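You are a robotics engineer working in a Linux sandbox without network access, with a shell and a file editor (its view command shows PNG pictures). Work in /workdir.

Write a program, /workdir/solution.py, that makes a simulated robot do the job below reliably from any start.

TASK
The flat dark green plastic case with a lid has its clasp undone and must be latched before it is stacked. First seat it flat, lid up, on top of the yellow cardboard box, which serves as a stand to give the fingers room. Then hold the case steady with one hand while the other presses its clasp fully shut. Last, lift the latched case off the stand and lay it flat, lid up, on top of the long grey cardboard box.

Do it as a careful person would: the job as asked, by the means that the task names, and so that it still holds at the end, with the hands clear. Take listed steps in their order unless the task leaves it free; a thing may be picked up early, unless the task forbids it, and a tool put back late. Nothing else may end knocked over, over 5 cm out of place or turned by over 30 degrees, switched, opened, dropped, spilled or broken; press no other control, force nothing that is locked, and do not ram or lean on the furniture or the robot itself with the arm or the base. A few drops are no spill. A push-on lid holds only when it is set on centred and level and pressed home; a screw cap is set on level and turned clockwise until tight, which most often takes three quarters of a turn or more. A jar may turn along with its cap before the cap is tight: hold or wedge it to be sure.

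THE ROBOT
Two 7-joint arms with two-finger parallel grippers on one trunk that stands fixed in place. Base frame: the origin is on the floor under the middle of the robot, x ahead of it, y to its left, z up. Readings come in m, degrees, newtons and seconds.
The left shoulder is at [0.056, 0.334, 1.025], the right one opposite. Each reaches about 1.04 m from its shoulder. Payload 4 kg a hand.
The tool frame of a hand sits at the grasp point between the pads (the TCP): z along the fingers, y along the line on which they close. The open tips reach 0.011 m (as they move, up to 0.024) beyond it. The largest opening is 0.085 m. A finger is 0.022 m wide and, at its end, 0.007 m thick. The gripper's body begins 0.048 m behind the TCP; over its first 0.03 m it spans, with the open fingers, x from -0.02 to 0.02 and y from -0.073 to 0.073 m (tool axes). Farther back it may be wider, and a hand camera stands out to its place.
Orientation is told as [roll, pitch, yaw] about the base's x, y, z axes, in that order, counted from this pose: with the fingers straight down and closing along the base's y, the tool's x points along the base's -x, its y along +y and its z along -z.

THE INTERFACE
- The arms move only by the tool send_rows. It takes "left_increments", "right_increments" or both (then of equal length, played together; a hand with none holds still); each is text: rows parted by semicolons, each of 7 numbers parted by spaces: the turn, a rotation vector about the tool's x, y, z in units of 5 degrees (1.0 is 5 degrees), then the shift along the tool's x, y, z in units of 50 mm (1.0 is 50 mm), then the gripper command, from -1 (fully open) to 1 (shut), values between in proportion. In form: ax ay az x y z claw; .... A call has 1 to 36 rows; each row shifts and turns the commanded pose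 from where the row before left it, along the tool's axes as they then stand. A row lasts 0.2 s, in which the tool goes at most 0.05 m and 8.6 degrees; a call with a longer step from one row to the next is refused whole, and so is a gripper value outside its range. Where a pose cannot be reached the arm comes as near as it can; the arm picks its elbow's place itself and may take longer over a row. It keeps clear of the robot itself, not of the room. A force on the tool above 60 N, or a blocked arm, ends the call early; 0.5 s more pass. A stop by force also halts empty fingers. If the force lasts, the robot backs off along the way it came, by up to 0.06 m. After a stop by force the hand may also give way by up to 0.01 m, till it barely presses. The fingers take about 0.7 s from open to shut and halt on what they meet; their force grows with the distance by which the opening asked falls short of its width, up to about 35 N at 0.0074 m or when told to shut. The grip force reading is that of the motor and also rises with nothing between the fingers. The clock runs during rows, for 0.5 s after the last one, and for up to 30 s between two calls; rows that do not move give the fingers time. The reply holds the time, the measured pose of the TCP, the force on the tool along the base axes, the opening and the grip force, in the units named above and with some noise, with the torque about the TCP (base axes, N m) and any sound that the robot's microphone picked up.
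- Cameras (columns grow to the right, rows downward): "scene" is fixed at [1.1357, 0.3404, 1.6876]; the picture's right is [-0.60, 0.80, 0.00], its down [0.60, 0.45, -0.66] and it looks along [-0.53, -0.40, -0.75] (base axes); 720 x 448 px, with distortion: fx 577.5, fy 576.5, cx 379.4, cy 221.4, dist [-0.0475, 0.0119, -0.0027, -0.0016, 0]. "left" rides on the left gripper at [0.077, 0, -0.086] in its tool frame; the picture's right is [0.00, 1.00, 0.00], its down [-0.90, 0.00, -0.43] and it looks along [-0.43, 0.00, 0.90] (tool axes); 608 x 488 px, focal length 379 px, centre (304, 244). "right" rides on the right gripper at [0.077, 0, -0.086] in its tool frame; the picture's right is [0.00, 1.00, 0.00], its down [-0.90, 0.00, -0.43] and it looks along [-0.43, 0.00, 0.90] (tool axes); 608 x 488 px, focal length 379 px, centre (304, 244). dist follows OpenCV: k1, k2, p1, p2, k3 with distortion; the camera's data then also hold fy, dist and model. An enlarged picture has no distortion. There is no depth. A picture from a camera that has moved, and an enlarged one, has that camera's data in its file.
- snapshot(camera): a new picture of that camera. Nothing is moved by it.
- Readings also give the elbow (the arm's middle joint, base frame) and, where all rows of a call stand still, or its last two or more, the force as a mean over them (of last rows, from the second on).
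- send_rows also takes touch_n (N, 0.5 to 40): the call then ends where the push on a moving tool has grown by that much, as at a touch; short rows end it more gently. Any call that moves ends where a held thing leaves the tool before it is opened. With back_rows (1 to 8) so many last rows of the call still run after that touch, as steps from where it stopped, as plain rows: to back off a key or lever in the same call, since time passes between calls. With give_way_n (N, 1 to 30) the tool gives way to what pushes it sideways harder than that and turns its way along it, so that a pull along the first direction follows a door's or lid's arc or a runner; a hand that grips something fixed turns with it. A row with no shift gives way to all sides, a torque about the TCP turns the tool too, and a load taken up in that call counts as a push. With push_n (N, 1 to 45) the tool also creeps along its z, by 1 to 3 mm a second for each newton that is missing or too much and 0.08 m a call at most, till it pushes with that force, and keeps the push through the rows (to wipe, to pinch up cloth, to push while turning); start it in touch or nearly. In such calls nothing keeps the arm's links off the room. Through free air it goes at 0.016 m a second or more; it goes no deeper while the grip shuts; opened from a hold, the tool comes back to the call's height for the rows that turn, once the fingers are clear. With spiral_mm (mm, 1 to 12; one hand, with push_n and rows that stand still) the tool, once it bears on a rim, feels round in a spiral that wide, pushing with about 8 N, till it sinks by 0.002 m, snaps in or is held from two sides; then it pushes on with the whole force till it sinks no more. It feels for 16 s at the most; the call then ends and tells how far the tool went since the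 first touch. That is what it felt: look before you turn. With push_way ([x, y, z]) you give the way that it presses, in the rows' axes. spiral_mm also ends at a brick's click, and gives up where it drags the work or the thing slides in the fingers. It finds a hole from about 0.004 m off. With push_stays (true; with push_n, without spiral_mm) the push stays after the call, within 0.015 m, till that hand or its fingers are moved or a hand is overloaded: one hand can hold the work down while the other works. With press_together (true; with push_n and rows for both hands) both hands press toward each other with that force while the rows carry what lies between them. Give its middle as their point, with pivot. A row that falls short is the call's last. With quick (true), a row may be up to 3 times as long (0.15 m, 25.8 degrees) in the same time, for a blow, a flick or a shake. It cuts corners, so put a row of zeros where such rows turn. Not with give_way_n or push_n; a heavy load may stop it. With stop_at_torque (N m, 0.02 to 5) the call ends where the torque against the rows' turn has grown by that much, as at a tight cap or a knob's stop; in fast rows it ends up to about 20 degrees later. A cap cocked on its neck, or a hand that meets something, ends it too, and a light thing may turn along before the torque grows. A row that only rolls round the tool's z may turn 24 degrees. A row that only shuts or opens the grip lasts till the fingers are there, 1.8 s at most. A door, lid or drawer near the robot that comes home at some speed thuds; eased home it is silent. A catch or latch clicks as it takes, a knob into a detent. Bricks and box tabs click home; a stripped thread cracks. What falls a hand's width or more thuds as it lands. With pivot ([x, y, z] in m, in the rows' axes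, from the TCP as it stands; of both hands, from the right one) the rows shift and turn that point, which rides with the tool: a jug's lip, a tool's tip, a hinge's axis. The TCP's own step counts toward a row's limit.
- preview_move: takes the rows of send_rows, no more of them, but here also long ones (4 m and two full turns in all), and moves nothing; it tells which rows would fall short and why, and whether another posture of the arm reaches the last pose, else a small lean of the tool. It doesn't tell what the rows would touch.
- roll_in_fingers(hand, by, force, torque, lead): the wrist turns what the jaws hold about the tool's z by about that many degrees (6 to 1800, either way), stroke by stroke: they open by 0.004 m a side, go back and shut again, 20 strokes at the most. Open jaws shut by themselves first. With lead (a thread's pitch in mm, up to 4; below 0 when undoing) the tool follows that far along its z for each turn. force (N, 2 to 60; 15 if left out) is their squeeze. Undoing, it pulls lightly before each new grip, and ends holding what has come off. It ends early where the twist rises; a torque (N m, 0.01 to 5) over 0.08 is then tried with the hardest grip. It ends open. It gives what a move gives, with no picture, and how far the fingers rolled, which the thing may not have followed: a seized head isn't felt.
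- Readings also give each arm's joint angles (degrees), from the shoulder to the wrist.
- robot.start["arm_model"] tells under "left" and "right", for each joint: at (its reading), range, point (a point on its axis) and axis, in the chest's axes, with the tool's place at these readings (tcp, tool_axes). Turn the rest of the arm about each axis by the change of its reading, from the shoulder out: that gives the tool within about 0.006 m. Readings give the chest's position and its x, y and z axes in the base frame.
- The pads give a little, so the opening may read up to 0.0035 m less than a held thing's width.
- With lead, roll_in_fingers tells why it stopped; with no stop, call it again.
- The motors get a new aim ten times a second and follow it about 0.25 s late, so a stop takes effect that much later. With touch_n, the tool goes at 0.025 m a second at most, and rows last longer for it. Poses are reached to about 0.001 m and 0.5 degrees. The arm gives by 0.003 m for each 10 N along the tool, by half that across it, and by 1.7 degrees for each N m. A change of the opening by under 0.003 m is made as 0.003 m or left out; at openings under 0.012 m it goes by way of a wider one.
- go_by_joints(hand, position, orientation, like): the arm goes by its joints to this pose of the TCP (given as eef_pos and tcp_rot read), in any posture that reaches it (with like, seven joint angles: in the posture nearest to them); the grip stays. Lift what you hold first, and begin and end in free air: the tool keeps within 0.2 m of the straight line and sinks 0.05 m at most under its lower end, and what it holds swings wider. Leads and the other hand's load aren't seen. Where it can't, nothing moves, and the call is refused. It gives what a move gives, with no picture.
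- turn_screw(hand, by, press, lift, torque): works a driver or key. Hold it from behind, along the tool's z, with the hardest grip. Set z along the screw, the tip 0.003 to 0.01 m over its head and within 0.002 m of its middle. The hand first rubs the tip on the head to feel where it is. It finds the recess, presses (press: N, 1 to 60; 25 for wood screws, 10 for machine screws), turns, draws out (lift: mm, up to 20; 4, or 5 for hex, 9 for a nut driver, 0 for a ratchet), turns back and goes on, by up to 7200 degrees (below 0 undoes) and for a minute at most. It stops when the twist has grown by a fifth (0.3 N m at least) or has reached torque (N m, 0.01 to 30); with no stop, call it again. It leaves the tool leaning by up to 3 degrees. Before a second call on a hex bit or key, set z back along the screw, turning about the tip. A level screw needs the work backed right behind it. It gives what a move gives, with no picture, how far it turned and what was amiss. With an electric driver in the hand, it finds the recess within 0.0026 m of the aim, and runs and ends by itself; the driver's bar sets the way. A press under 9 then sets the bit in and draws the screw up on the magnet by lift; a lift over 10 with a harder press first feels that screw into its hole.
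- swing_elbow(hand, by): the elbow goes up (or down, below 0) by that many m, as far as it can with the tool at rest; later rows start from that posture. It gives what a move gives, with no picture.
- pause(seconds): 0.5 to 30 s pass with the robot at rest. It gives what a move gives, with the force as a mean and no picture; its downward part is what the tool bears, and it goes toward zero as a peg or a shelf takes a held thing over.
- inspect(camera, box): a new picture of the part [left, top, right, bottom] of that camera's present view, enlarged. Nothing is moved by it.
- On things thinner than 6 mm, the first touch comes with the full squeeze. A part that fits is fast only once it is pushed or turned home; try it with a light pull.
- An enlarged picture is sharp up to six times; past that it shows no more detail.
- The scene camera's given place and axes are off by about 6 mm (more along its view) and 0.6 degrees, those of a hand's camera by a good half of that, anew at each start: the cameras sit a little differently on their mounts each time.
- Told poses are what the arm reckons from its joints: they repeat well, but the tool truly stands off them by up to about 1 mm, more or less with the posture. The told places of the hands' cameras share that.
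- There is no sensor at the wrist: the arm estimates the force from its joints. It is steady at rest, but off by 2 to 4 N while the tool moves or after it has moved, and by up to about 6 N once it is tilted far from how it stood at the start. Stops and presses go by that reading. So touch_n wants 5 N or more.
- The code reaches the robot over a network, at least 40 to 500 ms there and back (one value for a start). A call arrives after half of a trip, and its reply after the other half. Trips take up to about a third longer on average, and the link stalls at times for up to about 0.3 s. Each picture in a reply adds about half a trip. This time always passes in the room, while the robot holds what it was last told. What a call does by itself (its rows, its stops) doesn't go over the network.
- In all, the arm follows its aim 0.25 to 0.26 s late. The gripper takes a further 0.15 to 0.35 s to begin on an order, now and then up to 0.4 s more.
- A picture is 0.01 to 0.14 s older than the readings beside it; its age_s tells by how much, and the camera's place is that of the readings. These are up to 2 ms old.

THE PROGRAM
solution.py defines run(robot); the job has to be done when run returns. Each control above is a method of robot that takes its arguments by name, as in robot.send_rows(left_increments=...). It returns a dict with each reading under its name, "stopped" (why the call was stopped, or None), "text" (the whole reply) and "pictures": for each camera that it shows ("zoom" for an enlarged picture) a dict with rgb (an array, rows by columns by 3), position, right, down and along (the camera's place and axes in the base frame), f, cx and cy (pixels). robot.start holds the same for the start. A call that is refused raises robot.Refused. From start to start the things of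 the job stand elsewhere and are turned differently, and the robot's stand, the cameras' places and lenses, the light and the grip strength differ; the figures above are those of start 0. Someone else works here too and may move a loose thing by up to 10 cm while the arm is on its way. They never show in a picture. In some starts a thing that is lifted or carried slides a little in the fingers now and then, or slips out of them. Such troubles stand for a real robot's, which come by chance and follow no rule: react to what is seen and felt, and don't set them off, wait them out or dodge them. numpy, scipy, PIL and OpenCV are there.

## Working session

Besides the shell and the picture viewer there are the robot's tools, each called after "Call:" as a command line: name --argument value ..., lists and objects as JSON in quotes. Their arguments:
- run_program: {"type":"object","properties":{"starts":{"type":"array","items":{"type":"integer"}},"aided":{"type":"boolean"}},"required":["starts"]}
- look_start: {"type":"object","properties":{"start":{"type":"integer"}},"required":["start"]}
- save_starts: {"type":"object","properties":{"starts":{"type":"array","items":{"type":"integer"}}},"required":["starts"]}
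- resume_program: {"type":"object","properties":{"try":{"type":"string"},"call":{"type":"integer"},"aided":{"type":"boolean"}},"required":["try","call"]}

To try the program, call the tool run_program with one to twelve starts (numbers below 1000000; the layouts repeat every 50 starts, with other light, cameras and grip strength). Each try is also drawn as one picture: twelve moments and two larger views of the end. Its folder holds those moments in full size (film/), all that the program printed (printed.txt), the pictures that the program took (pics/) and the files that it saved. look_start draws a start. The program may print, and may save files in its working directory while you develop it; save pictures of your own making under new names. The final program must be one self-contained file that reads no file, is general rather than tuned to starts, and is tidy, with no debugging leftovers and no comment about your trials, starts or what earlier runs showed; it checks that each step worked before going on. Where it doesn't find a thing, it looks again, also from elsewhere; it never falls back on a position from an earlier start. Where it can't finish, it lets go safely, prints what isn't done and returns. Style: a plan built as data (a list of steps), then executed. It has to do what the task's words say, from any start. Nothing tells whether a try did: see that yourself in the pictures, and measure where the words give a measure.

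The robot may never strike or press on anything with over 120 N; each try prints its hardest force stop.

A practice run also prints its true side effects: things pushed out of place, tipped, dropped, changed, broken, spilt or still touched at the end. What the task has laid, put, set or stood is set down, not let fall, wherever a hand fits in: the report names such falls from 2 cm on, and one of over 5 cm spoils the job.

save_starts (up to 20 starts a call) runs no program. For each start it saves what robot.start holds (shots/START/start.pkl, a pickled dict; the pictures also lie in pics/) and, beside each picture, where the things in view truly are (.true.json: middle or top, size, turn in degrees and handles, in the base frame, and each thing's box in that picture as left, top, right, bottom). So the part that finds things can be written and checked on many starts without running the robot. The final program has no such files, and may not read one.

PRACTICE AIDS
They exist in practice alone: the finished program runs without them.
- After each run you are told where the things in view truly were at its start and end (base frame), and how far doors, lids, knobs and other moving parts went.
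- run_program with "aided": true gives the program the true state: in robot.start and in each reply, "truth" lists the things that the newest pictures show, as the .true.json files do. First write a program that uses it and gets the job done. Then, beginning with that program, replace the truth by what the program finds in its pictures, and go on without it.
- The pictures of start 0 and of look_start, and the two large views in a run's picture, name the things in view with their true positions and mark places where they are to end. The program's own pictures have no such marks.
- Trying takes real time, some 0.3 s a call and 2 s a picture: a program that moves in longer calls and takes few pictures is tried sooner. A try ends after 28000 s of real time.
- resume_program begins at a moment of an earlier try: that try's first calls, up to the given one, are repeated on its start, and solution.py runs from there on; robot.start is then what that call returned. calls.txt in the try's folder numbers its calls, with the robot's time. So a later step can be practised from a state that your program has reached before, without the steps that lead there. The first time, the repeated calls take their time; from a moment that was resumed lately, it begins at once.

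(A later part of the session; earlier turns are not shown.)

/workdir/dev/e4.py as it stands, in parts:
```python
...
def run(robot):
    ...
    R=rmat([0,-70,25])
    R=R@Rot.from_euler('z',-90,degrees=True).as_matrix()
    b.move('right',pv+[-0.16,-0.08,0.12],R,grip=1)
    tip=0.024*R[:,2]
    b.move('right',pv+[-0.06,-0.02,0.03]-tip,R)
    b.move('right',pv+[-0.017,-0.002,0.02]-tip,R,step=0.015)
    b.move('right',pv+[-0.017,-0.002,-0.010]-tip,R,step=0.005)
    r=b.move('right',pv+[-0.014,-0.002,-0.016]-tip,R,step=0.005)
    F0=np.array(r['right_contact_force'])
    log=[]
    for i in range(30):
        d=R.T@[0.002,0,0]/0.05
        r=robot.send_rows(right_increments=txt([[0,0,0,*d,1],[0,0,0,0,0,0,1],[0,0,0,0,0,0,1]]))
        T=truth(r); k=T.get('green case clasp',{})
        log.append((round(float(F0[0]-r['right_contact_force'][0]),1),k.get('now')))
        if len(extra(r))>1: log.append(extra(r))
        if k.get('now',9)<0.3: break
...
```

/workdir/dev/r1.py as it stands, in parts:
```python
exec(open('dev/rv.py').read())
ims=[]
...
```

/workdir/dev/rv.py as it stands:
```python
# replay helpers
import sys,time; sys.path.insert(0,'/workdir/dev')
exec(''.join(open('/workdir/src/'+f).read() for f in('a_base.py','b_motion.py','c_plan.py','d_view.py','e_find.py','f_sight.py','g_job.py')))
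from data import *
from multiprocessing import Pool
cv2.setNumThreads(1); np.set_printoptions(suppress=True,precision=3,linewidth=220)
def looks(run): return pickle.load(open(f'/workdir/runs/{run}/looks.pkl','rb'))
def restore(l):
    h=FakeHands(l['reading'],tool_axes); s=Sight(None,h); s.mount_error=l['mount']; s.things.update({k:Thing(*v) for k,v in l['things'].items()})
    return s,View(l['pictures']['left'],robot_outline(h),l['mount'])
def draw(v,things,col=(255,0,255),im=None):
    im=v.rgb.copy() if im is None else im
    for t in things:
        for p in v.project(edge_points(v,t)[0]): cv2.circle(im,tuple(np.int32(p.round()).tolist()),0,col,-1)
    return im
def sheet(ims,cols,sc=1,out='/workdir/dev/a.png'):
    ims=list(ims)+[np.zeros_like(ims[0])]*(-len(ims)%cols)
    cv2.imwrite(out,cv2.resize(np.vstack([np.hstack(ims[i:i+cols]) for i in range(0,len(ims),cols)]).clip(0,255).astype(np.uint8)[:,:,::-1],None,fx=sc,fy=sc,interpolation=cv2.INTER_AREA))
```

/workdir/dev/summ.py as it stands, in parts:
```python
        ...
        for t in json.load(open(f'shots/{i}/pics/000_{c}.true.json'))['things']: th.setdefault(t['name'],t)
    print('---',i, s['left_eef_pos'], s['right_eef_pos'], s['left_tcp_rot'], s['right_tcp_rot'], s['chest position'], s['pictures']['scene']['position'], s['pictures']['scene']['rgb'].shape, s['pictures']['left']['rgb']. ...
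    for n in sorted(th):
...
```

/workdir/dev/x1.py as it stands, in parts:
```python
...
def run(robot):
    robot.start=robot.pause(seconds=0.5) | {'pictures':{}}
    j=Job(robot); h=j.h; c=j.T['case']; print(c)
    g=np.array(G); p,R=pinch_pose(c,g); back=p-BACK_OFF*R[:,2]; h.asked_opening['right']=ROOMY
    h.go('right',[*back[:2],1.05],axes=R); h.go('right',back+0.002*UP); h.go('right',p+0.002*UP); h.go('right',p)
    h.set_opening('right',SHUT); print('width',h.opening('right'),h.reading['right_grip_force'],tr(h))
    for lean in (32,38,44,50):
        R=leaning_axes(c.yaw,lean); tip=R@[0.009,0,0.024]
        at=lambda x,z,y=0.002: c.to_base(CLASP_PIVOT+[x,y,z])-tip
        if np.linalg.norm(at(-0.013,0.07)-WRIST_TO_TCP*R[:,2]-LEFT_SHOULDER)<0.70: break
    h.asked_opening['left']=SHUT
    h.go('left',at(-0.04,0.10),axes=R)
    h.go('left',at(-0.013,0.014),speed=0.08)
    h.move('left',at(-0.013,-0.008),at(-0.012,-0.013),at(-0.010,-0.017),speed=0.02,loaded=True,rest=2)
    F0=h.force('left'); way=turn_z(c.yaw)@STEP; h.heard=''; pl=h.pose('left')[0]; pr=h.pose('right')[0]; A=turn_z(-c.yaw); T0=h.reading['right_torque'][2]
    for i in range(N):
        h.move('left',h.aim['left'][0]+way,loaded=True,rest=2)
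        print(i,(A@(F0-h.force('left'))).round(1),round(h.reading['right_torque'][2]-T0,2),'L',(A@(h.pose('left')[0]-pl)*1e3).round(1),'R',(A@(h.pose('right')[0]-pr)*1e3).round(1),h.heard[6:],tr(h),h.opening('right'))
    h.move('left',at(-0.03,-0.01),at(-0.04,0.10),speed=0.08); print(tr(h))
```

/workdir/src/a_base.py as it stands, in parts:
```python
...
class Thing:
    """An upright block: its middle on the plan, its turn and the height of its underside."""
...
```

```bash
cd /workdir && cat > dev/r2.py <<'E'
exec(open('dev/rv.py').read())
run=sys.argv[1]; L=looks(run); ims=[]
for i in map(int,sys.argv[2:]):
    s,v=restore(L[i]); r=L[i]['reading']; im=v.rgb.copy()
    nx=L[min(i+1,len(L)-1)]['things']
    if 'case' in s.things: draw(v,[s.things['case']],(255,0,0),im)
    draw(v,[Thing(*x) for k,x in nx.items() if k!='case'],(0,255,255),im)
    cv2.putText(im,f"{i} t{L[i]['t']} w{r['right_grip_width']}",(5,15),0,.5,(0,0,255),2); ims.append(im); print(i,L[i]['t'],r['right_eef_pos'],r['right_tcp_rot'],r['right_grip_width'],r['right_contact_force'],r['right_torque'])
sheet(ims,3,1 if len(ims)<7 else .8)
E
python dev/r2.py 018_start116 8 9 11 12 13 14
```

```text
8 71.4 [0.6351, 0.1449, 0.936] [89.7, -0.1, -75.2] 0.04 [0.7, 0.9, -2.3] [0.09, -0.7, -0.35]
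9 74.8 [0.6354, 0.1447, 1.0048] [89.7, 0.2, -75.2] 0.0413 [-0.2, 2.4, -7.2] [0.11, -0.64, -0.63]
11 85.2 [0.5242, -0.1565, 1.0058] [89.8, -0.2, -110.0] 0.04 [-0.6, 1.6, -6.4] [-0.49, -0.48, -0.26]
12 88.8 [0.508, -0.1425, 1.006] [89.9, 0.0, -125.3] 0.04 [-2.5, 1.8, -6.8] [-0.63, -0.47, -0.06]
13 96.3 [0.5095, -0.1431, 0.9405] [90.2, 0.3, -124.7] 0.04 [-2.4, 1.1, -3.2] [-0.76, -0.74, 0.06]
14 104.9 [0.4417, -0.0946, 1.0508] [89.8, -0.4, -124.8] 0.064 [-1.1, 0.4, -6.3] [-0.66, -0.74, 0.04]
```

View /workdir/dev/a.png

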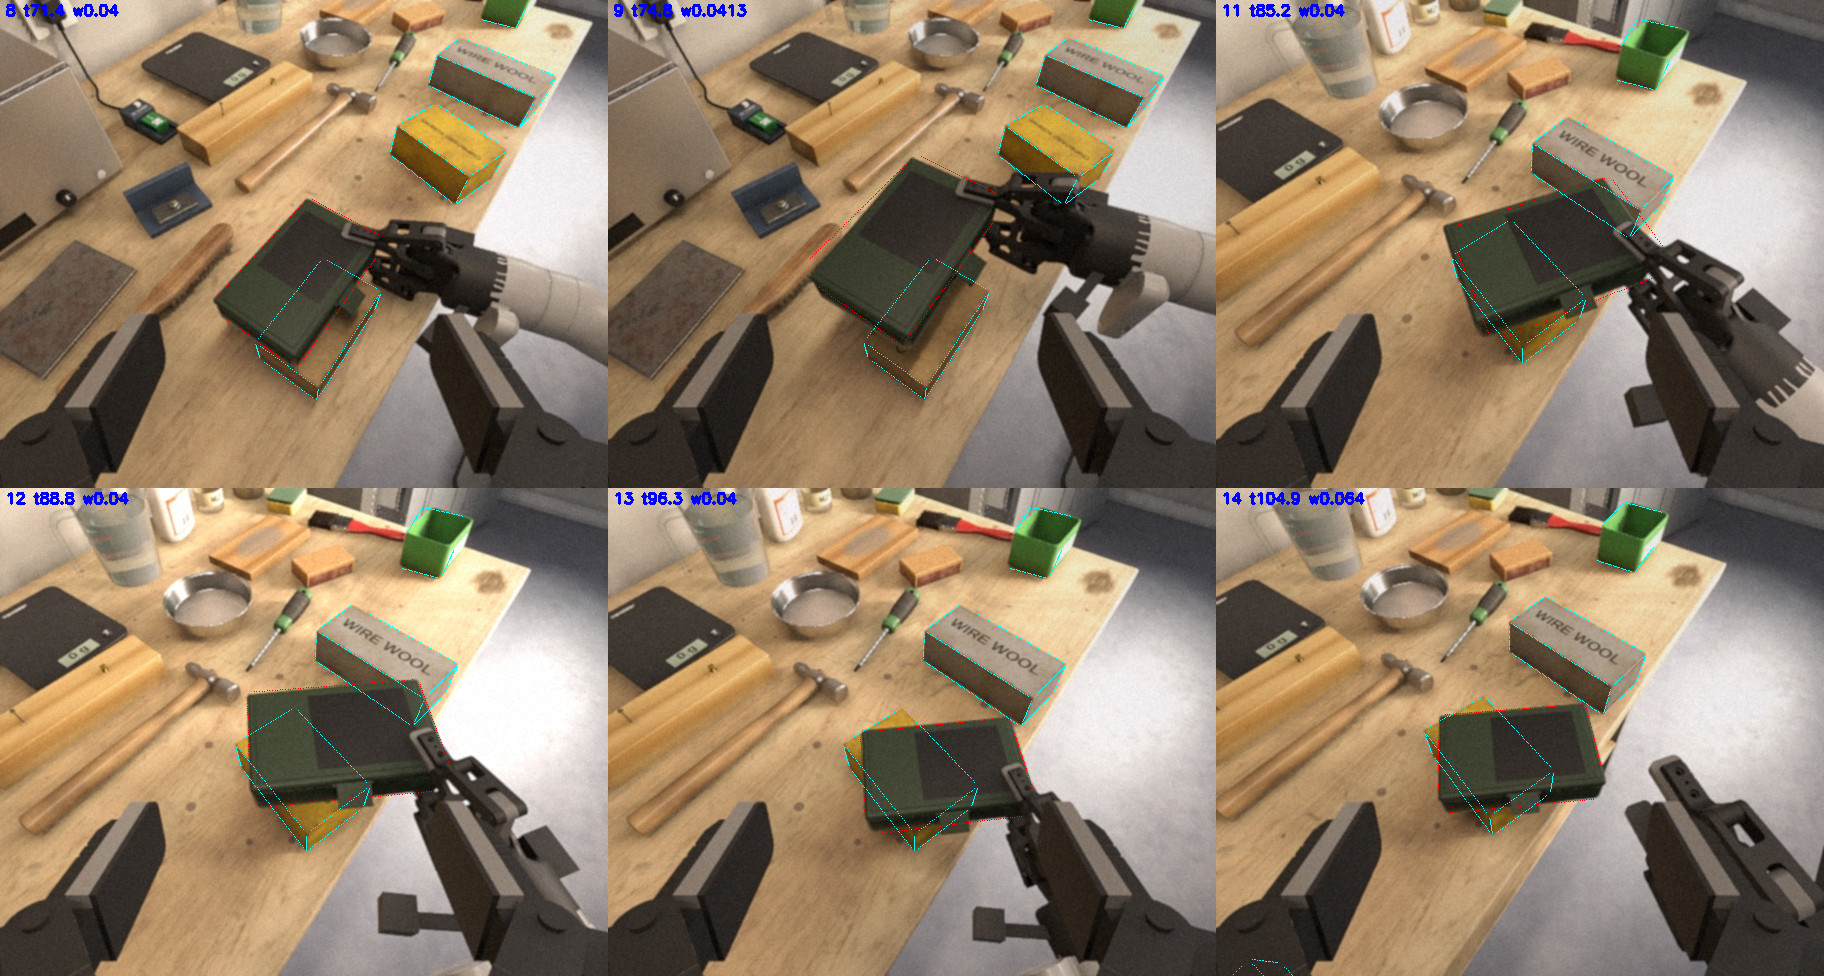

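```bash
cd /workdir && ls && ls src dev && wc -l src/* && cat dev/build.sh && cat src/a_base.py src/b_motion.py
```

```text
dev
pics
runs
shots
solution.py
src
start0
dev:
a.png
build.sh
data.py
e1.py
e2.py
e3.py
e4.py
e5.py
j1.py
kin.py
lib0.py
log.py
m0.png
m12.png
m18.png
m24.png
m6.png
mont.py
proj.py
r1.py
r2.py
rv.py
s1.py
s10.py
s11.pkl
s11.py
s12.py
s13.py
s2.py
s3.pkl
s3.py
s4.py
s5.py
s6.pkl
s6.py
s7.py
s8.pkl
s8.py
s9.py
summ.py
t1.py
t2.py
t3.py
truths.py
v_truth.py
x1.py
x2.py

src:
a_base.py
b_motion.py
c_plan.py
d_view.py
e_find.py
f_sight.py
g_job.py
   76 src/a_base.py
  147 src/b_motion.py
  157 src/c_plan.py
  104 src/d_view.py
  223 src/e_find.py
  142 src/f_sight.py
  260 src/g_job.py
 1109 total
#!/bin/sh
cd /workdir
cat src/a_base.py src/b_motion.py src/c_plan.py src/d_view.py src/e_find.py src/f_sight.py src/g_job.py "$@" > solution.py
python -c "import solution" && wc -l solution.py
rm -rf __pycache__
"""Latch the green case on the yellow box, then stack it on the long grey box.

The case is wider than the jaws, so the right hand pinches it level, one finger
on the lid and one under an overhang. The left hand is the eye and the presser.
"""
from dataclasses import dataclass, replace

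import cv2
import numpy as np
from scipy.optimize import least_squares
from scipy.spatial.transform import Rotation

# ---------------------------------------------------------------- the things

BENCH_Z = 0.86
UP = np.array([0.0, 0.0, 1.0])
# Length along the thing's own x, along its y, and height. The case's x runs from clasp to hinge.
SIZES = {
    "case": (0.105, 0.170, 0.040),
    "yellow": (0.140, 0.090, 0.060),
    "grey": (0.190, 0.085, 0.062),
    "brown": (0.130, 0.080, 0.055),
    "tub": (0.120, 0.090, 0.070),
}
LABELS = {"case": "green case", "yellow": "yellow box", "grey": "grey box", "brown": "brown box"}
BOXES = ("yellow", "grey", "brown")
CLASP_PIVOT = np.array([-0.054, 0.0, 0.035])  # from the middle of the case's underside


class Trouble(Exception):
    """A step did not work."""


def turn_z(degrees):
    return Rotation.from_euler("z", degrees, degrees=True).as_matrix()


def turned(xy, degrees):
    """Points [..., 2] turned about the origin; the angles broadcast."""
    c, s = np.cos(np.radians(degrees)), np.sin(np.radians(degrees))
    xy = np.asarray(xy, float)
    return np.stack([c * xy[..., 0] - s * xy[..., 1], s * xy[..., 0] + c * xy[..., 1]], -1)


def wrap(degrees, period=360.0):
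    return (degrees + period / 2) % period - period / 2


@dataclass(frozen=True)
class Thing:
    """An upright block: its middle on the plan, its turn and the height of its underside."""
    name: str
    x: float
    y: float
    yaw: float
    foot: float = BENCH_Z

    @property
    def xy(self):
        return np.array([self.x, self.y])

    @property
    def half(self):
        return np.array(SIZES[self.name][:2]) / 2

    @property
    def top(self):
        return self.foot + SIZES[self.name][2]

    def to_base(self, points):
        return np.asarray(points) @ turn_z(self.yaw).T + [self.x, self.y, self.foot]

    def inside_by(self, xy):
        """How far points lie inside the thing's outline (below 0: outside)."""
        return (self.half - np.abs(turned(xy - self.xy, -self.yaw))).min(-1)


# ---------------------------------------------------------------- moving the hands

TOOL_DOWN = np.diag([-1.0, 1.0, -1.0])
CAMERA_MOUNT = np.array([0.077, 0.0, -0.086])
CAMERA_LEAN = 25.4
WIDE, ROOMY, SHUT = 0.085, 0.064, 0.0
SHOULDERS = {"left": np.array([0.056, 0.334, 1.025]), "right": np.array([0.056, -0.334, 1.025])}
WRIST_TO_TCP = 0.31
LEAST_SPAN = 0.31  # from shoulder to wrist
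POSTURES = {"left": [-25, 16, -5, 86, -60, 72, 95], "right": [5, 10, 6, 114, 9, -34, 82]}
STILL = (np.zeros(3), np.zeros(3))


def tool_axes(roll, pitch, yaw):
    return Rotation.from_euler("xyz", [roll, pitch, yaw], degrees=True).as_matrix() @ TOOL_DOWN


def level_axes(heading):
    """Fingers level and one above the other, the camera on their left."""
    return tool_axes(90, 0, heading - 90)


def leaning_axes(heading, lean):
    """Fingers leaning forward from straight down, the camera on top."""
    return tool_axes(0, lean, 180 + heading)


def heading_of(axes):
    return np.degrees(np.arctan2(axes[1, 2], axes[0, 2]))


def wrist_span(hand, position, axes):
    return np.linalg.norm(position - WRIST_TO_TCP * axes[:, 2] - SHOULDERS[hand])


def angle_between(axes_a, axes_b):
    return np.degrees(Rotation.from_matrix(axes_a.T @ axes_b).magnitude())


def leg_rows(hand, position, axes, end, end_axes, speed):
    """Rows for one leg: straight, eased in and out, but bent so that the wrist stays clear of the shoulder."""
    turn = Rotation.from_matrix(axes.T @ end_axes).as_rotvec()

    def poses(shares):
        all_axes = axes @ Rotation.from_rotvec(shares[:, None] * turn).as_matrix()
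        places = position + shares[:, None] * (end - position)
        arm = places - WRIST_TO_TCP * all_axes[:, :, 2] - SHOULDERS[hand]
        span = np.linalg.norm(arm, axis=1)
        lack = np.maximum(0.0, min(LEAST_SPAN, span[0], span[-1]) - span)
        return places + lack[:, None] * arm * [1, 1, 0] / np.linalg.norm(arm[:, :2], axis=1, keepdims=True), all_axes

    fine = np.linspace(0, 1, 61)
    effort = np.maximum(np.linalg.norm(np.diff(poses(fine)[0], axis=0), axis=1) / (0.2 * speed),
                        np.degrees(np.linalg.norm(turn)) / 60 / min(7.5, 45 * speed)) + 1e-9
    lengths = np.ones(int(np.ceil(effort.sum() + 0.8 * (effort.sum() > 3))))
    if effort.sum() > 3:
        lengths[[0, -1]] = 0.6
    done = np.append(0, np.cumsum(lengths)) / lengths.sum()
    places, all_axes = poses(np.interp(done, np.append(0, np.cumsum(effort)) / effort.sum(), fine))
    return [(Rotation.from_matrix(a.T @ b).as_rotvec(degrees=True), a.T @ step)
            for a, b, step in zip(all_axes, all_axes[1:], np.diff(places, axis=0))]


class Hands:
    """Turns poses in the base frame into rows, and keeps the newest readings."""

    def __init__(self, robot):
        self.robot = robot
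        self.reading = robot.start
        self.aim = {hand: self.pose(hand) for hand in ("left", "right")}
        self.asked_opening = {"left": WIDE, "right": WIDE}
        self.heard = ""

    def pose(self, hand):
        return np.array(self.reading[hand + "_eef_pos"], float), tool_axes(*self.reading[hand + "_tcp_rot"])

    def opening(self, hand):
        return self.reading[hand + "_grip_width"]

    def force(self, hand):
        return np.array(self.reading[hand + "_contact_force"], float)

    def note(self, reply):
        self.reading = reply
        self.heard += " ".join(line for line in reply["text"].splitlines() if line.startswith("heard"))

    def send(self, rows, **options):
        """Plays each hand's rows of (turn in degrees, shift in m), in its tool's axes. True if none was cut short."""
        lines = {}
        for hand, steps in rows.items():
            claw = 1 - 2 * self.asked_opening[hand] / WIDE
            lines[hand] = [" ".join(f"{v:.5f}" for v in (*turn / 5, *shift / 0.05, claw)) for turn, shift in steps]
        for first in range(0, max(map(len, lines.values())), 36):
            texts = {hand + "_increments": "; ".join(text[first:first + 36]) for hand, text in lines.items()}
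            self.note(self.robot.send_rows(**texts, **options))
            if self.reading["stopped"] or "out of reach" in self.reading["text"]:
                self.aim.update({hand: self.pose(hand) for hand in rows})
                return False
        return True

    def move(self, hand, *places, axes=None, speed=0.2, rest=0, loaded=False, **options):
        """Goes from place to place, turning to the axes on the first leg. True if it was not cut short."""
        rows = []
        for place in places:
            position, now = self.aim[hand]
            self.aim[hand] = (np.asarray(place, float), now if axes is None else axes)
            rows += leg_rows(hand, position, now, *self.aim[hand], speed)
        position, now = self.aim[hand]
        whole = self.send({hand: rows + [STILL] * rest}, **options)
        reached, reached_axes = self.pose(hand)
        if not loaded and (np.linalg.norm(reached - position) > 0.003 or angle_between(reached_axes, now) > 1.5):
            self.aim[hand] = (reached, reached_axes)
        return whole

    def take_posture(self, hand, position, axes):
        """Brings the arm, in free air, to this pose with its joints in the middle of their ranges."""
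        turn = Rotation.from_matrix(axes @ TOOL_DOWN.T).as_euler("xyz", degrees=True)
        try:
            self.note(self.robot.go_by_joints(hand=hand, position=list(position), orientation=turn.tolist(),
                                              like=POSTURES[hand]))
            self.aim[hand] = self.pose(hand)
        except self.robot.Refused:
            self.move(hand, position, axes=axes)

    def shift_both(self, left, right, count=1):
        """Shifts both hands at once, in so many rows, and lets them settle."""
        rows = {}
        for hand, way in (("left", left), ("right", right)):
            position, axes = self.aim[hand]
            self.aim[hand] = (position + way, axes)
            rows[hand] = [(np.zeros(3), axes.T @ way / count)] * count + [STILL] * 2
        return self.send(rows)

    def go(self, hand, *places, **options):
        """A move that has to arrive."""
        self.move(hand, *places, **options)
        if np.linalg.norm(self.pose(hand)[0] - places[-1]) > 0.003 and not self.reading["stopped"]:
            self.move(hand, places[-1], **options)
        short = np.linalg.norm(self.pose(hand)[0] - places[-1])
        if short > 0.005 or (options.get("axes") is not None and angle_between(self.pose(hand)[1], options["axes"]) > 3):
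            raise Trouble(f"the {hand} hand stopped {short * 1000:.0f} mm short ({self.reading['stopped'] or 'out of reach'})")

    def set_opening(self, hand, opening):
        self.asked_opening[hand] = opening
        self.send({hand: [STILL] * 2})
```

```bash
cd /workdir && cat src/c_plan.py
```

```text
# ---------------------------------------------------------------- where to grip, where to set down

# Outline of the level right hand on the plan: (rear, front, right, left) from the TCP.
# The rear ends include the way on which it comes in and goes out.
BACK_OFF = 0.085
FINGER = [(-0.10, 0.022, -0.011, 0.011), (-0.10, -0.005, -0.014, 0.014), (-0.18, -0.022, -0.020, 0.020)]
LINKS = [(-0.18, -0.025, -0.020, 0.020)]  # they would meet the case before the pads do
BODY = [(-0.36, -0.095, -0.036, 0.036), (-0.25, -0.135, 0.0, 0.085), (-0.44, -0.260, -0.056, 0.056)]
FITTINGS = [(-0.20, -0.078, -0.056, 0.0), (-0.20, -0.077, 0.0, 0.100)]
CLASP_ZONE = (np.array([-0.066, 0.0]), np.array([0.014, 0.020]))
PRESS_ZONE = (np.array([-0.075, 0.0]), np.array([0.035, 0.030]))


def gap(xy_a, yaw_a, half_a, xy_b, yaw_b, half_b):
    """Clearance between rectangles, by separating axes (below 0: they overlap)."""
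    c, s = np.abs(np.cos(np.radians(yaw_a - yaw_b))), np.abs(np.sin(np.radians(yaw_a - yaw_b)))
    best = -np.inf
    for yaw, own, other in ((yaw_a, half_a, half_b), (yaw_b, half_b, half_a)):
        d = np.abs(turned(xy_b - xy_a, -yaw))
        best = np.maximum(best, d[..., 0] - own[0] - c * other[0] - s * other[1])
        best = np.maximum(best, d[..., 1] - own[1] - s * other[0] - c * other[1])
    return best


def parts_gap(parts, tcp, heading, xy, yaw, half):
    """Least clearance between parts of the hand and one rectangle."""
    least = np.inf
    for rear, front, right, left in parts:
        middle = tcp + turned([(rear + front) / 2, (right + left) / 2], heading)
        least = np.minimum(least, gap(middle, heading, ((front - rear) / 2, (left - right) / 2), xy, yaw, half))
    return least


def hand_gap(tcp, heading, z, boxes):
    """Least clearance between the level hand and the boxes."""
    least = np.full(np.shape(heading), np.inf)
    for box in boxes:
        parts = FINGER + BODY + (FITTINGS if z - box.top < 0.0195 else [])
        least = np.minimum(least, parts_gap(parts, tcp, heading, box.xy, box.yaw, box.half))
    return least


def reach_cost(tcp, heading):
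    """0 where the level right hand is at ease, rising to 1 at the end of its reach."""
    cost = np.maximum(0.0, (np.abs(wrap(heading - 10)) - 45) / 25)
    for back in (WRIST_TO_TCP, WRIST_TO_TCP + BACK_OFF):
        wrist = tcp - turned([back, 0.0], heading) - SHOULDERS["right"][:2]
        span = np.hypot(np.linalg.norm(wrist, axis=-1), 0.06)
        cost = np.maximum(cost, np.maximum((span - 0.66) / 0.045, (0.33 - span) / 0.04))
    return cost


def pad_cover(grips):
    """The share of the pads that lies on the flat of the case."""
    case = Thing("case", 0.0, 0.0, 0.0)
    points = [(along, across) for along in np.linspace(-0.013, 0.021, 6) for across in (-0.009, 0.0, 0.009)]
    inside = np.array([case.inside_by(grips[..., :2] + turned(p, grips[..., 2])) for p in points])
    return np.clip(inside / 0.008, 0, 1).mean(0)


def make_grips():
    """Pinches that suit the case alone: rows of TCP x, y and heading in the case's frame."""
    x, y, a = np.meshgrid(np.arange(-0.044, 0.0441, 0.004), np.arange(-0.078, 0.0781, 0.003),
                          np.arange(-180, 180, 7.5), indexing="ij")
    xy, a = np.stack([x.ravel(), y.ravel()], -1), a.ravel()
    case = Thing("case", 0.0, 0.0, 0.0)
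    good = parts_gap(LINKS + BODY + FITTINGS, xy, a, case.xy, 0.0, case.half) > -0.0005
    good &= parts_gap(FINGER + BODY + FITTINGS, xy, a, CLASP_ZONE[0], 0.0, CLASP_ZONE[1]) > 0.002
    grips = np.column_stack([xy[good], a[good]])
    return grips[pad_cover(grips) > 0.66]


GRIPS = make_grips()


def carry_cost(grips):
    """The case's weight should hang straight ahead of the fingers, on well covered pads."""
    aside = np.abs(turned(grips[..., :2], -grips[..., 2])[..., 1])
    return (aside / 0.08) ** 2 + ((1 - pad_cover(grips)) / 0.25) ** 2


def twist_cost(grips):
    """Lever by which a press on the clasp, aimed toward the pinch, twists the case in the fingers."""
    lever = np.abs(grips[..., 1]) - 0.004 - 0.4 * (grips[..., 0] + 0.058)
    crowded = parts_gap(FINGER + BODY + FITTINGS, grips[..., :2], grips[..., 2], PRESS_ZONE[0], 0.0, PRESS_ZONE[1]) < 0
    return (np.maximum(0.0, lever - 0.02) / 0.03) ** 2 + ((1 - pad_cover(grips)) / 0.25) ** 2 + 100 * crowded


def shortfall(value, wanted, least):
    """0 from the wanted value up, rising steeply, and prohibitive under the least one."""
    return 4 * (np.maximum(0.0, wanted - value) / (wanted - least)) ** 2 + 100 * (value < least)


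def hand_cost(case_xy, case_yaw, z, grips, boxes):
    """Cost of having the hand at these pinches of a case that lies so; all broadcast."""
    tcp, heading = case_xy + turned(grips[..., :2], case_yaw), case_yaw + grips[..., 2]
    heading = np.broadcast_to(heading, tcp.shape[:-1])
    reach = reach_cost(tcp, heading)
    return shortfall(hand_gap(tcp, heading, z, boxes), 0.011, 0.002) + 2 * reach ** 2 + 100 * (reach > 1)


def spots_on(box, step):
    """Places for the case's middle on a box, with the cost of lying off its middle."""
    x, y = np.meshgrid(np.arange(-0.08, 0.0801, step), np.arange(-0.032, 0.0321, step))
    offset = np.stack([x.ravel(), y.ravel()], -1)
    xy = box.xy + turned(offset, box.yaw)
    margin = box.inside_by(xy)
    cost = shortfall(margin, 0.036, 0.014) + (np.linalg.norm(offset, axis=-1) / 0.05) ** 2
    return xy[margin >= 0.014], cost[margin >= 0.014]


def rest_costs(box, others, grip, yaws, step):
    """Every way to set the case, held so, on a box: middles, turns and costs."""
    spots, spot_cost = spots_on(box, step)
    xy, yaw = np.repeat(spots, len(yaws), axis=0), np.tile(yaws, len(spots))
    cost = np.repeat(spot_cost, len(yaws)) + hand_cost(xy, yaw, box.top + 0.02, grip, [box] + others)
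    for other in others:
        cost += shortfall(gap(xy, yaw, np.array(SIZES["case"][:2]) / 2, other.xy, other.yaw, other.half), 0.015, 0.003)
    return xy, yaw, cost


def press_cost(case_yaw):
    """The left hand presses best where the clasp faces it."""
    return (np.maximum(0.0, np.abs(wrap(case_yaw + 35)) - 35) / 15) ** 2


def choose_rest(box, others, grip, to_latch, yaws=None):
    """Best place on the box for the held case; if it is to be latched there, one that allows a firm hold."""
    if yaws is None:
        yaws = np.arange(-70.0, 81.0, 5.0) - grip[2]
    xy, yaw, cost = rest_costs(box, others, grip, np.asarray(yaws, float), 0.004)
    if to_latch:
        cost = cost + press_cost(yaw)
        keep = np.argsort(cost)[:600]
        xy, yaw, cost = xy[keep], yaw[keep], cost[keep]
        holds = GRIPS[(GRIPS[:, 1] < 0) & (GRIPS[:, 2] % 15 == 0) & (np.abs(GRIPS[:, 2] - 55) < 56)]
        holds = holds[twist_cost(holds) < 2.5]
        hold_cost = hand_cost(xy[:, None], yaw[:, None], box.top + 0.02, holds[None], [box] + others)
        cost = cost + (hold_cost + twist_cost(holds)).min(1)
    i = np.argmin(cost)
    return Thing("case", *xy[i], wrap(yaw[i]), box.top), cost[i]


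def choose_grip(case, boxes, own_cost, bound_for=None):
    """Best pinch of the case as it lies; with bound_for, one with which it can be set on that box."""
    cost = hand_cost(case.xy, case.yaw, case.foot + 0.02, GRIPS, boxes) + own_cost(GRIPS)
    if bound_for is None:
        return GRIPS[np.argmin(cost)], cost.min()
    others = [box for box in boxes if box.name != bound_for.name]
    options = []
    for angle in np.unique(GRIPS[cost < cost.min() + 3, 2]):
        i = np.argmin(np.where(GRIPS[:, 2] == angle, cost, np.inf))
        options.append((cost[i] + choose_rest(bound_for, others, GRIPS[i], bound_for.name == "yellow")[1], cost[i], i))
    _, own, i = min(options)
    return GRIPS[i], own
```

```bash
cd /workdir && cat src/f_sight.py src/g_job.py
```

```text
# ---------------------------------------------------------------- keeping track of the things

# Sides from which the left camera looks at a place: heading and downward angle of its view.
OUTLOOKS = [(-55, 60), (-35, 66), (-68, 50)]
STRETCHES = [(0.74, 0.21), (0.72, -0.34)]
CLASP_BLOCK = (-0.078, -0.050, -0.016, 0.016, 0.015, 0.042)
SEEN, HIDDEN, LOST = "seen", "hidden", "lost"


def eye_pose(xy, outlook=OUTLOOKS[0]):
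    """Pose of the left hand that shows this place; a far one is seen at a flatter angle."""
    for further in np.arange(0.0, 4.1, 0.5):
        heading, dip = outlook[0] + (-65 - outlook[0]) * further / 4, outlook[1] - 6 * further
        axes = leaning_axes(heading, 90 - dip + CAMERA_LEAN + 4)
        along = np.append(turned([np.cos(np.radians(dip)), 0], heading), -np.sin(np.radians(dip)))
        position = np.append(xy, BENCH_Z + 0.07) - (0.43 + 0.05 * further) * along - axes @ CAMERA_MOUNT
        if wrist_span("left", position, axes) < 0.67:
            break
    return position, axes


def around(thing, by):
    return thing.x - by, thing.x + by, thing.y - by, thing.y + by


def has_moved(thing, before, by, turn):
    return np.linalg.norm(thing.xy - before.xy) > by or abs(wrap(thing.yaw - before.yaw, 180)) > turn


class Sight:
    """What is known of the things, kept up to date from the left hand's camera."""

    def __init__(self, robot, hands):
        self.robot, self.hands = robot, hands
        self.things = {}
        self.mount_error = None
        self.matches = []  # gathered till the camera is calibrated

    @property
    def obstacles(self):
        return [thing for thing in self.things.values() if thing.name != "case"]

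    def view(self):
        picture = self.robot.snapshot(camera="left")["pictures"]["left"]
        return View(picture, robot_outline(self.hands), self.mount_error)

    def view_of(self, xy, outlook=OUTLOOKS[0]):
        position, axes = eye_pose(xy, outlook)
        if np.linalg.norm(position - self.hands.pose("left")[0]) > 0.02:
            self.hands.move("left", position, axes=axes)
        return self.view()

    def clear_for(self, view, name, foot):
        """Where neither the robot nor another thing hides this one."""
        own, parts = self.things.get(name), []
        for other in self.things.values():
            above = other.foot > foot + SIZES[name][2] - 0.01
            before = own is not None and other.top > foot + 0.01 and (
                np.linalg.norm(other.xy - view.position[:2]) < np.linalg.norm(own.xy - view.position[:2]))
            if other is not own and (above or before):
                parts.append(corners_of(other, 0.003))
                if other.name == "case":
                    parts.append(other.to_base(block_corners(CLASP_BLOCK)))
        return view.clear_of(parts)

    def spot(self, view, name, foot=BENCH_Z, area=None):
        """Looks for the thing in the view where it was, then in the area or else around there."""
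        clear, known, found = self.clear_for(view, name, foot), self.things.get(name), []
        if known is not None:
            found.append(Match(view, clear, fit_edges(view, clear, replace(known, foot=foot))))
            if found[0].seen < GLIMPSE and area is None:
                return HIDDEN
            area = area or around(known, 0.14)
        if not found or not found[0].plausible or found[0].agreement < 0.85:
            found.append(find(view, clear, name, foot, area or WORK_AREA))
        best = max(found, key=lambda match: match.merit if match.certain else -np.inf)
        if best.certain:
            self.things[name] = with_clasp_side(best) if name == "case" else best.thing
            if self.mount_error is None:
                self.matches.append(best)
            return SEEN
        return SEEN if known is not None and found[0].plausible and name != "case" else LOST

    def spot_boxes(self, view):
        """Looks for all that stands on the bench. The brown box is first looked for under the case."""
        results = {name: self.spot(view, name) for name in ("yellow", "grey", "tub")}
        case = self.things.get("case")
        if "brown" in self.things:
            results["brown"] = self.spot(view, "brown")
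        elif case is not None and case.foot > BENCH_Z and self.support_of(case) is None:
            results["brown"] = self.spot(view, "brown", area=around(case, 0.07))
        return results

    def support_of(self, case):
        """The box on which the case's middle lies, if any."""
        boxes = [self.things[name] for name in BOXES if name in self.things and case.foot > BENCH_Z + 0.02]
        return next((box for box in boxes if box.inside_by(case.xy) > -0.012), None)

    def spot_lying_case(self, view, area=None):
        """Finds the case at rest, on a box or on the bench."""
        known = self.things.get("case")
        support = known and self.support_of(known)
        for foot in (support.top if support else BENCH_Z + SIZES["brown"][2], BENCH_Z):
            if self.spot(view, "case", foot, area) == SEEN:
                support = self.support_of(self.things["case"])
                return support is None or support.top == foot or self.spot(view, "case", support.top) == SEEN
        return False

    def search(self, name):
        """Looks for a thing at rest from several sides, then along the bench. Returns the view that showed it."""
        places = [self.things[name].xy] if name in self.things else []
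        for xy in places + STRETCHES:
            for outlook in OUTLOOKS:
                view, area = self.view_of(xy, outlook), None if places and outlook == OUTLOOKS[0] else WORK_AREA
                if self.spot_lying_case(view, area) if name == "case" else self.spot(view, name, area=area) == SEEN:
                    return view
        raise Trouble(f"the {LABELS[name]} was not found")

    def calibrate(self):
        """Finds how the camera sits on its mount, from views all round its own axis."""
        case = self.things["case"]
        axes = leaning_axes(-30, 33)
        position = np.append(case.xy, case.top) - 0.28 * axes[:, 2]
        for roll in (0, -95, -190):
            self.hands.move("left", position, axes=axes @ turn_z(roll))
            view = self.view()
            self.spot_lying_case(view)
            self.spot_boxes(view)
        self.hands.move("left", position, axes=axes @ turn_z(-95))
        self.hands.move("left", position, axes=axes)
        matches = [match for match in self.matches if match.thing.name != "tub" and match.merit > 0.4
                   and not has_moved(match.thing, self.things[match.thing.name], 0.03, 8)]
        self.matches = []
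        error, things = fit_mount(matches)
        for match in matches:
            match.view.slack = 2.5
        if np.mean([Match(match.view, match.clear, things[match.thing.name]).agreement for match in matches]) < 0.8:
            raise Trouble("the views of the things do not agree")
        self.mount_error = error
        self.things.update({name: thing for name, thing in things.items() if name != "case"})


# ---------------------------------------------------------------- the job

READY = (np.array([0.70, -0.30, 1.26]), level_axes(5))
TRANSIT_Z, CARRY_Z = 1.05, 1.005
FINGERTIP = np.array([0.009, 0.0, 0.024])  # the edge of the shut fingers that presses, in the tool's frame
PRESS_STEP = np.array([0.002, -0.001, 0.0])  # in the case's frame
PRESS_FORCES = (22.0, 32.0, 42.0)
FEASIBLE = 50.0  # plans that cost more break a hard limit


def pinch_pose(case, grip):
    return case.to_base([grip[0], grip[1], SIZES["case"][2] / 2]), level_axes(case.yaw + grip[2])


class Job:
    def __init__(self, robot):
        self.hands = Hands(robot)
        self.sight = Sight(robot, self.hands)
        self.things = self.sight.things
        self.grip = None  # where the right hand holds the case, while it does

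    # ---- the steps

    def survey(self):
        """Finds the case and the boxes, and calibrates the camera on them."""
        self.hands.take_posture("left", *eye_pose(STRETCHES[0]))
        for xy in STRETCHES:
            view = self.sight.view_of(xy)
            if "case" not in self.things:
                self.sight.spot_lying_case(view)
            self.sight.spot_boxes(view)
        for name in ("case", "yellow", "grey"):
            if name not in self.things:
                self.sight.search(name)
        self.sight.calibrate()
        self.hands.take_posture("right", *READY)

    def move_case(self, onto):
        """Carries the case onto a box and makes sure that it lies there by itself."""
        if self.grip is None:
            self.take(carry_cost, onto)
        self.put(onto)
        if not self.case_lies_on(onto):
            raise Trouble(f"the case does not lie well on the {LABELS[onto]}")

    def latch(self, stand):
        """Holds the case on its stand with the right hand while the left presses the clasp shut."""
        if not self.case_lies_on(stand) or choose_grip(self.things["case"], self.sight.obstacles, twist_cost)[1] > FEASIBLE:
            self.move_case(stand)
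        self.take(twist_cost)
        for limit in PRESS_FORCES:
            clicked, force = self.press_clasp(limit)
            sticks_out = clasp_sticks_out(self.look_at_held_case(), self.things["case"])
            if (clicked or force > PRESS_FORCES[1]) and (sticks_out is None or sticks_out < 0.5):
                break
        else:
            raise Trouble("the clasp did not take")
        self.hands.asked_opening["left"] = WIDE
        self.sight.view_of(self.things["case"].xy)
        self.let_go()

    # ---- looking

    def look_at_lying_case(self):
        self.sight.spot_boxes(self.sight.search("case"))
        return self.things["case"]

    def case_lies_on(self, name):
        case, box = self.look_at_lying_case(), self.things[name]
        return abs(case.foot - box.top) < 0.003 and box.inside_by(case.xy) > 0.008

    def follow_held_case(self):
        """Moves the case's known pose along with the hand."""
        if not 0.034 < self.hands.opening("right") < 0.048:
            self.grip = None
            raise Trouble("the case has left the fingers")
        position, axes = self.hands.pose("right")
        yaw = wrap(heading_of(axes) - self.grip[2])
        self.things["case"] = Thing("case", *(position[:2] - turned(self.grip[:2], yaw)), yaw, position[2] - SIZES["case"][2] / 2)

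    def look_at_held_case(self):
        """Sees how the case now lies in the fingers. Returns the view."""
        self.follow_held_case()
        view = self.sight.view()
        if self.sight.spot(view, "case", self.things["case"].foot) == SEEN:
            case, (position, axes) = self.things["case"], self.hands.pose("right")
            self.grip = np.array([*turned(position[:2] - case.xy, -case.yaw), wrap(heading_of(axes) - case.yaw)])
        return view

    def changed_since(self, before):
        """True if a thing near the case stands elsewhere than it did."""
        return any(name not in before or has_moved(thing, before[name], 0.006 if name == "case" else 0.012, 3 if name == "case" else 6)
                   for name, thing in self.things.items() if name != "tub")

    # ---- taking and putting

    def take(self, own_cost, bound_for=None):
        """Pinches the case where it overhangs its box."""
        hands = self.hands
        hands.asked_opening["right"] = ROOMY
        self.look_at_lying_case()
        for _ in range(4):
            before = dict(self.things)
            if self.sight.support_of(before["case"]) is None:
                raise Trouble("the case does not lie on a box, so no finger fits under it")
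            grip, cost = choose_grip(before["case"], self.sight.obstacles, own_cost, self.things.get(bound_for))
            if cost > FEASIBLE:
                raise Trouble("there is no room for the fingers at the case")
            position, axes = pinch_pose(before["case"], grip)
            outside = position - BACK_OFF * axes[:, 2] + 0.002 * UP
            for z in (TRANSIT_Z, outside[2]):
                hands.go("right", [*outside[:2], z], axes=axes, speed=0.2 if z == TRANSIT_Z else 0.1)
                self.look_at_lying_case()
                if self.changed_since(before):
                    hands.go("right", [*outside[:2], TRANSIT_Z])
                    break
            else:
                break
        else:
            raise Trouble("the things do not stay in place")
        position, axes = pinch_pose(self.things["case"], grip)
        hands.go("right", position - 0.06 * axes[:, 2] + 0.002 * UP, axes=axes, speed=0.05)
        hands.go("right", position + 0.002 * UP, touch_n=8)
        hands.go("right", position)
        hands.set_opening("right", SHUT)
        self.grip = grip
        self.look_at_held_case()
        if hands.opening("right") > 0.043 or pad_cover(self.grip) < 0.45:
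            self.let_go()
            raise Trouble("the fingers did not close flat on the case")

    def put(self, name):
        """Carries the held case over a box, sets it down by touch and lets go."""
        hands = self.hands
        hands.go("right", [*hands.aim["right"][0][:2], CARRY_Z], speed=0.05)
        self.sight.spot_boxes(self.look_at_held_case())
        self.sight.spot_boxes(self.sight.search(name))
        for _ in range(4):
            box, grip = self.things[name], self.grip
            rest, cost = choose_rest(box, [other for other in self.sight.obstacles if other is not box], grip, name == "yellow")
            if cost > FEASIBLE:
                raise Trouble(f"there is no room for the hand at the {LABELS[name]}")
            position, axes = pinch_pose(rest, grip)
            hands.go("right", [*position[:2], CARRY_Z], axes=axes, speed=0.12)
            before = dict(self.things, case=rest)
            if self.sight.spot_boxes(self.look_at_held_case())[name] != SEEN:
                hands.go("right", [box.x - 0.22, box.y - 0.12, TRANSIT_Z], axes=level_axes(10), speed=0.12)
                self.follow_held_case()
                self.sight.search(name)
            elif not self.changed_since(before):
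                break
        else:
            raise Trouble("the things do not stay in place")
        hands.go("right", position + 0.022 * UP, speed=0.05)
        hands.move("right", position - 0.007 * UP, touch_n=5, speed=0.015)
        if hands.pose("right")[0][2] > position[2] + 0.003:
            hands.move("right", position - 0.007 * UP, touch_n=10, speed=0.015)
        felt = abs(hands.pose("right")[0][2] - position[2]) < 0.005
        if felt:
            hands.move("right", position)
        if not felt or self.sight.spot(self.look_at_held_case(), name) == LOST or self.things[name].inside_by(self.things["case"].xy) < 0.010:
            raise Trouble(f"the case did not come to rest on the {LABELS[name]}")
        self.let_go()

    def let_go(self):
        """Opens the right hand and draws it out and up."""
        hands = self.hands
        self.grip = None
        hands.set_opening("right", ROOMY)
        position, axes = hands.aim["right"]
        outside = position - BACK_OFF * axes[:, 2]
        hands.move("right", outside, speed=0.06)
        hands.move("right", [*outside[:2], max(TRANSIT_Z, outside[2])])

    # ---- the clasp

    def press_clasp(self, limit):
        """Folds the clasp down and presses it, the holding hand pressing back, till it clicks or the force is reached.

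        Returns whether it clicked, and the force.
        """
        hands = self.hands

        def tip_at(out, up):
            return self.things["case"].to_base(CLASP_PIVOT + [-out, 0.002, up]) - axes @ FINGERTIP

        for lean in (32, 38, 44, 50):
            axes = leaning_axes(self.things["case"].yaw, lean)
            if wrist_span("left", tip_at(0.013, 0.07), axes) < 0.70:
                break
        hands.go("left", tip_at(0.04, 0.10), axes=axes)
        self.look_at_held_case()
        hands.set_opening("left", SHUT)
        hands.heard = ""
        hands.go("left", tip_at(0.013, 0.014), speed=0.08)
        hands.move("left", tip_at(0.013, -0.008), tip_at(0.012, -0.013), tip_at(0.010, -0.017), speed=0.02, loaded=True, rest=2)
        step, idle = turn_z(self.things["case"].yaw) @ PRESS_STEP, hands.force("left")
        count, force = 0, 0.0
        while "click" not in hands.heard and force < limit and count < 8 + limit / 2:
            count += 1
            if not hands.shift_both(step, -step):
                break
            force = (idle - hands.force("left")) @ step / np.linalg.norm(step)
        hands.shift_both(-count * step, count * step, 4)
        hands.move("left", tip_at(0.03, -0.01), tip_at(0.04, 0.10), speed=0.08)
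        return "click" in hands.heard, force

    # ---- after trouble

    def regroup(self):
        """Brings the hands to where a step can begin afresh. A carried case stays in the fingers."""
        hands = self.hands
        hands.asked_opening["left"] = WIDE
        position = hands.pose("left")[0]
        hands.move("left", [*position[:2], max(position[2], 1.15)], speed=0.1)
        hands.take_posture("left", *eye_pose(STRETCHES[0]))
        if self.grip is not None and not 0.034 < hands.opening("right") < 0.048:
            self.grip = None
        if self.grip is None:
            self.let_go()
            hands.move("right", [*hands.pose("right")[0][:2], 1.15])
            hands.take_posture("right", *READY)

    def give_up(self):
        """Leaves a held case on whichever box takes it, or else on what lies under it."""
        for name in BOXES:
            if self.grip is not None and name in self.things:
                try:
                    self.put(name)
                except Trouble:
                    self.regroup()
        if self.grip is not None:
            self.hands.move("right", [*self.hands.pose("right")[0][:2], BENCH_Z], touch_n=5)
            self.let_go()


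PLAN = [
    ("find the case and the boxes", Job.survey, ()),
    ("seat the case on the yellow box", Job.move_case, ("yellow",)),
    ("latch the clasp", Job.latch, ("yellow",)),
    ("lay the case on the grey box", Job.move_case, ("grey",)),
]
ATTEMPTS = 4


def run(robot):
    job = Job(robot)
    for number, (aim, step, arguments) in enumerate(PLAN):
        for _ in range(ATTEMPTS):
            try:
                step(job, *arguments)
                break
            except (Trouble, robot.Refused) as trouble:
                print(f"Trying to {aim}: {trouble}.")
                job.regroup()
        else:
            job.give_up()
            print("Not done: " + "; ".join(aim for aim, _, _ in PLAN[number:]) + ".")
            return
    print("Done: the latched case lies on the grey box.")
```

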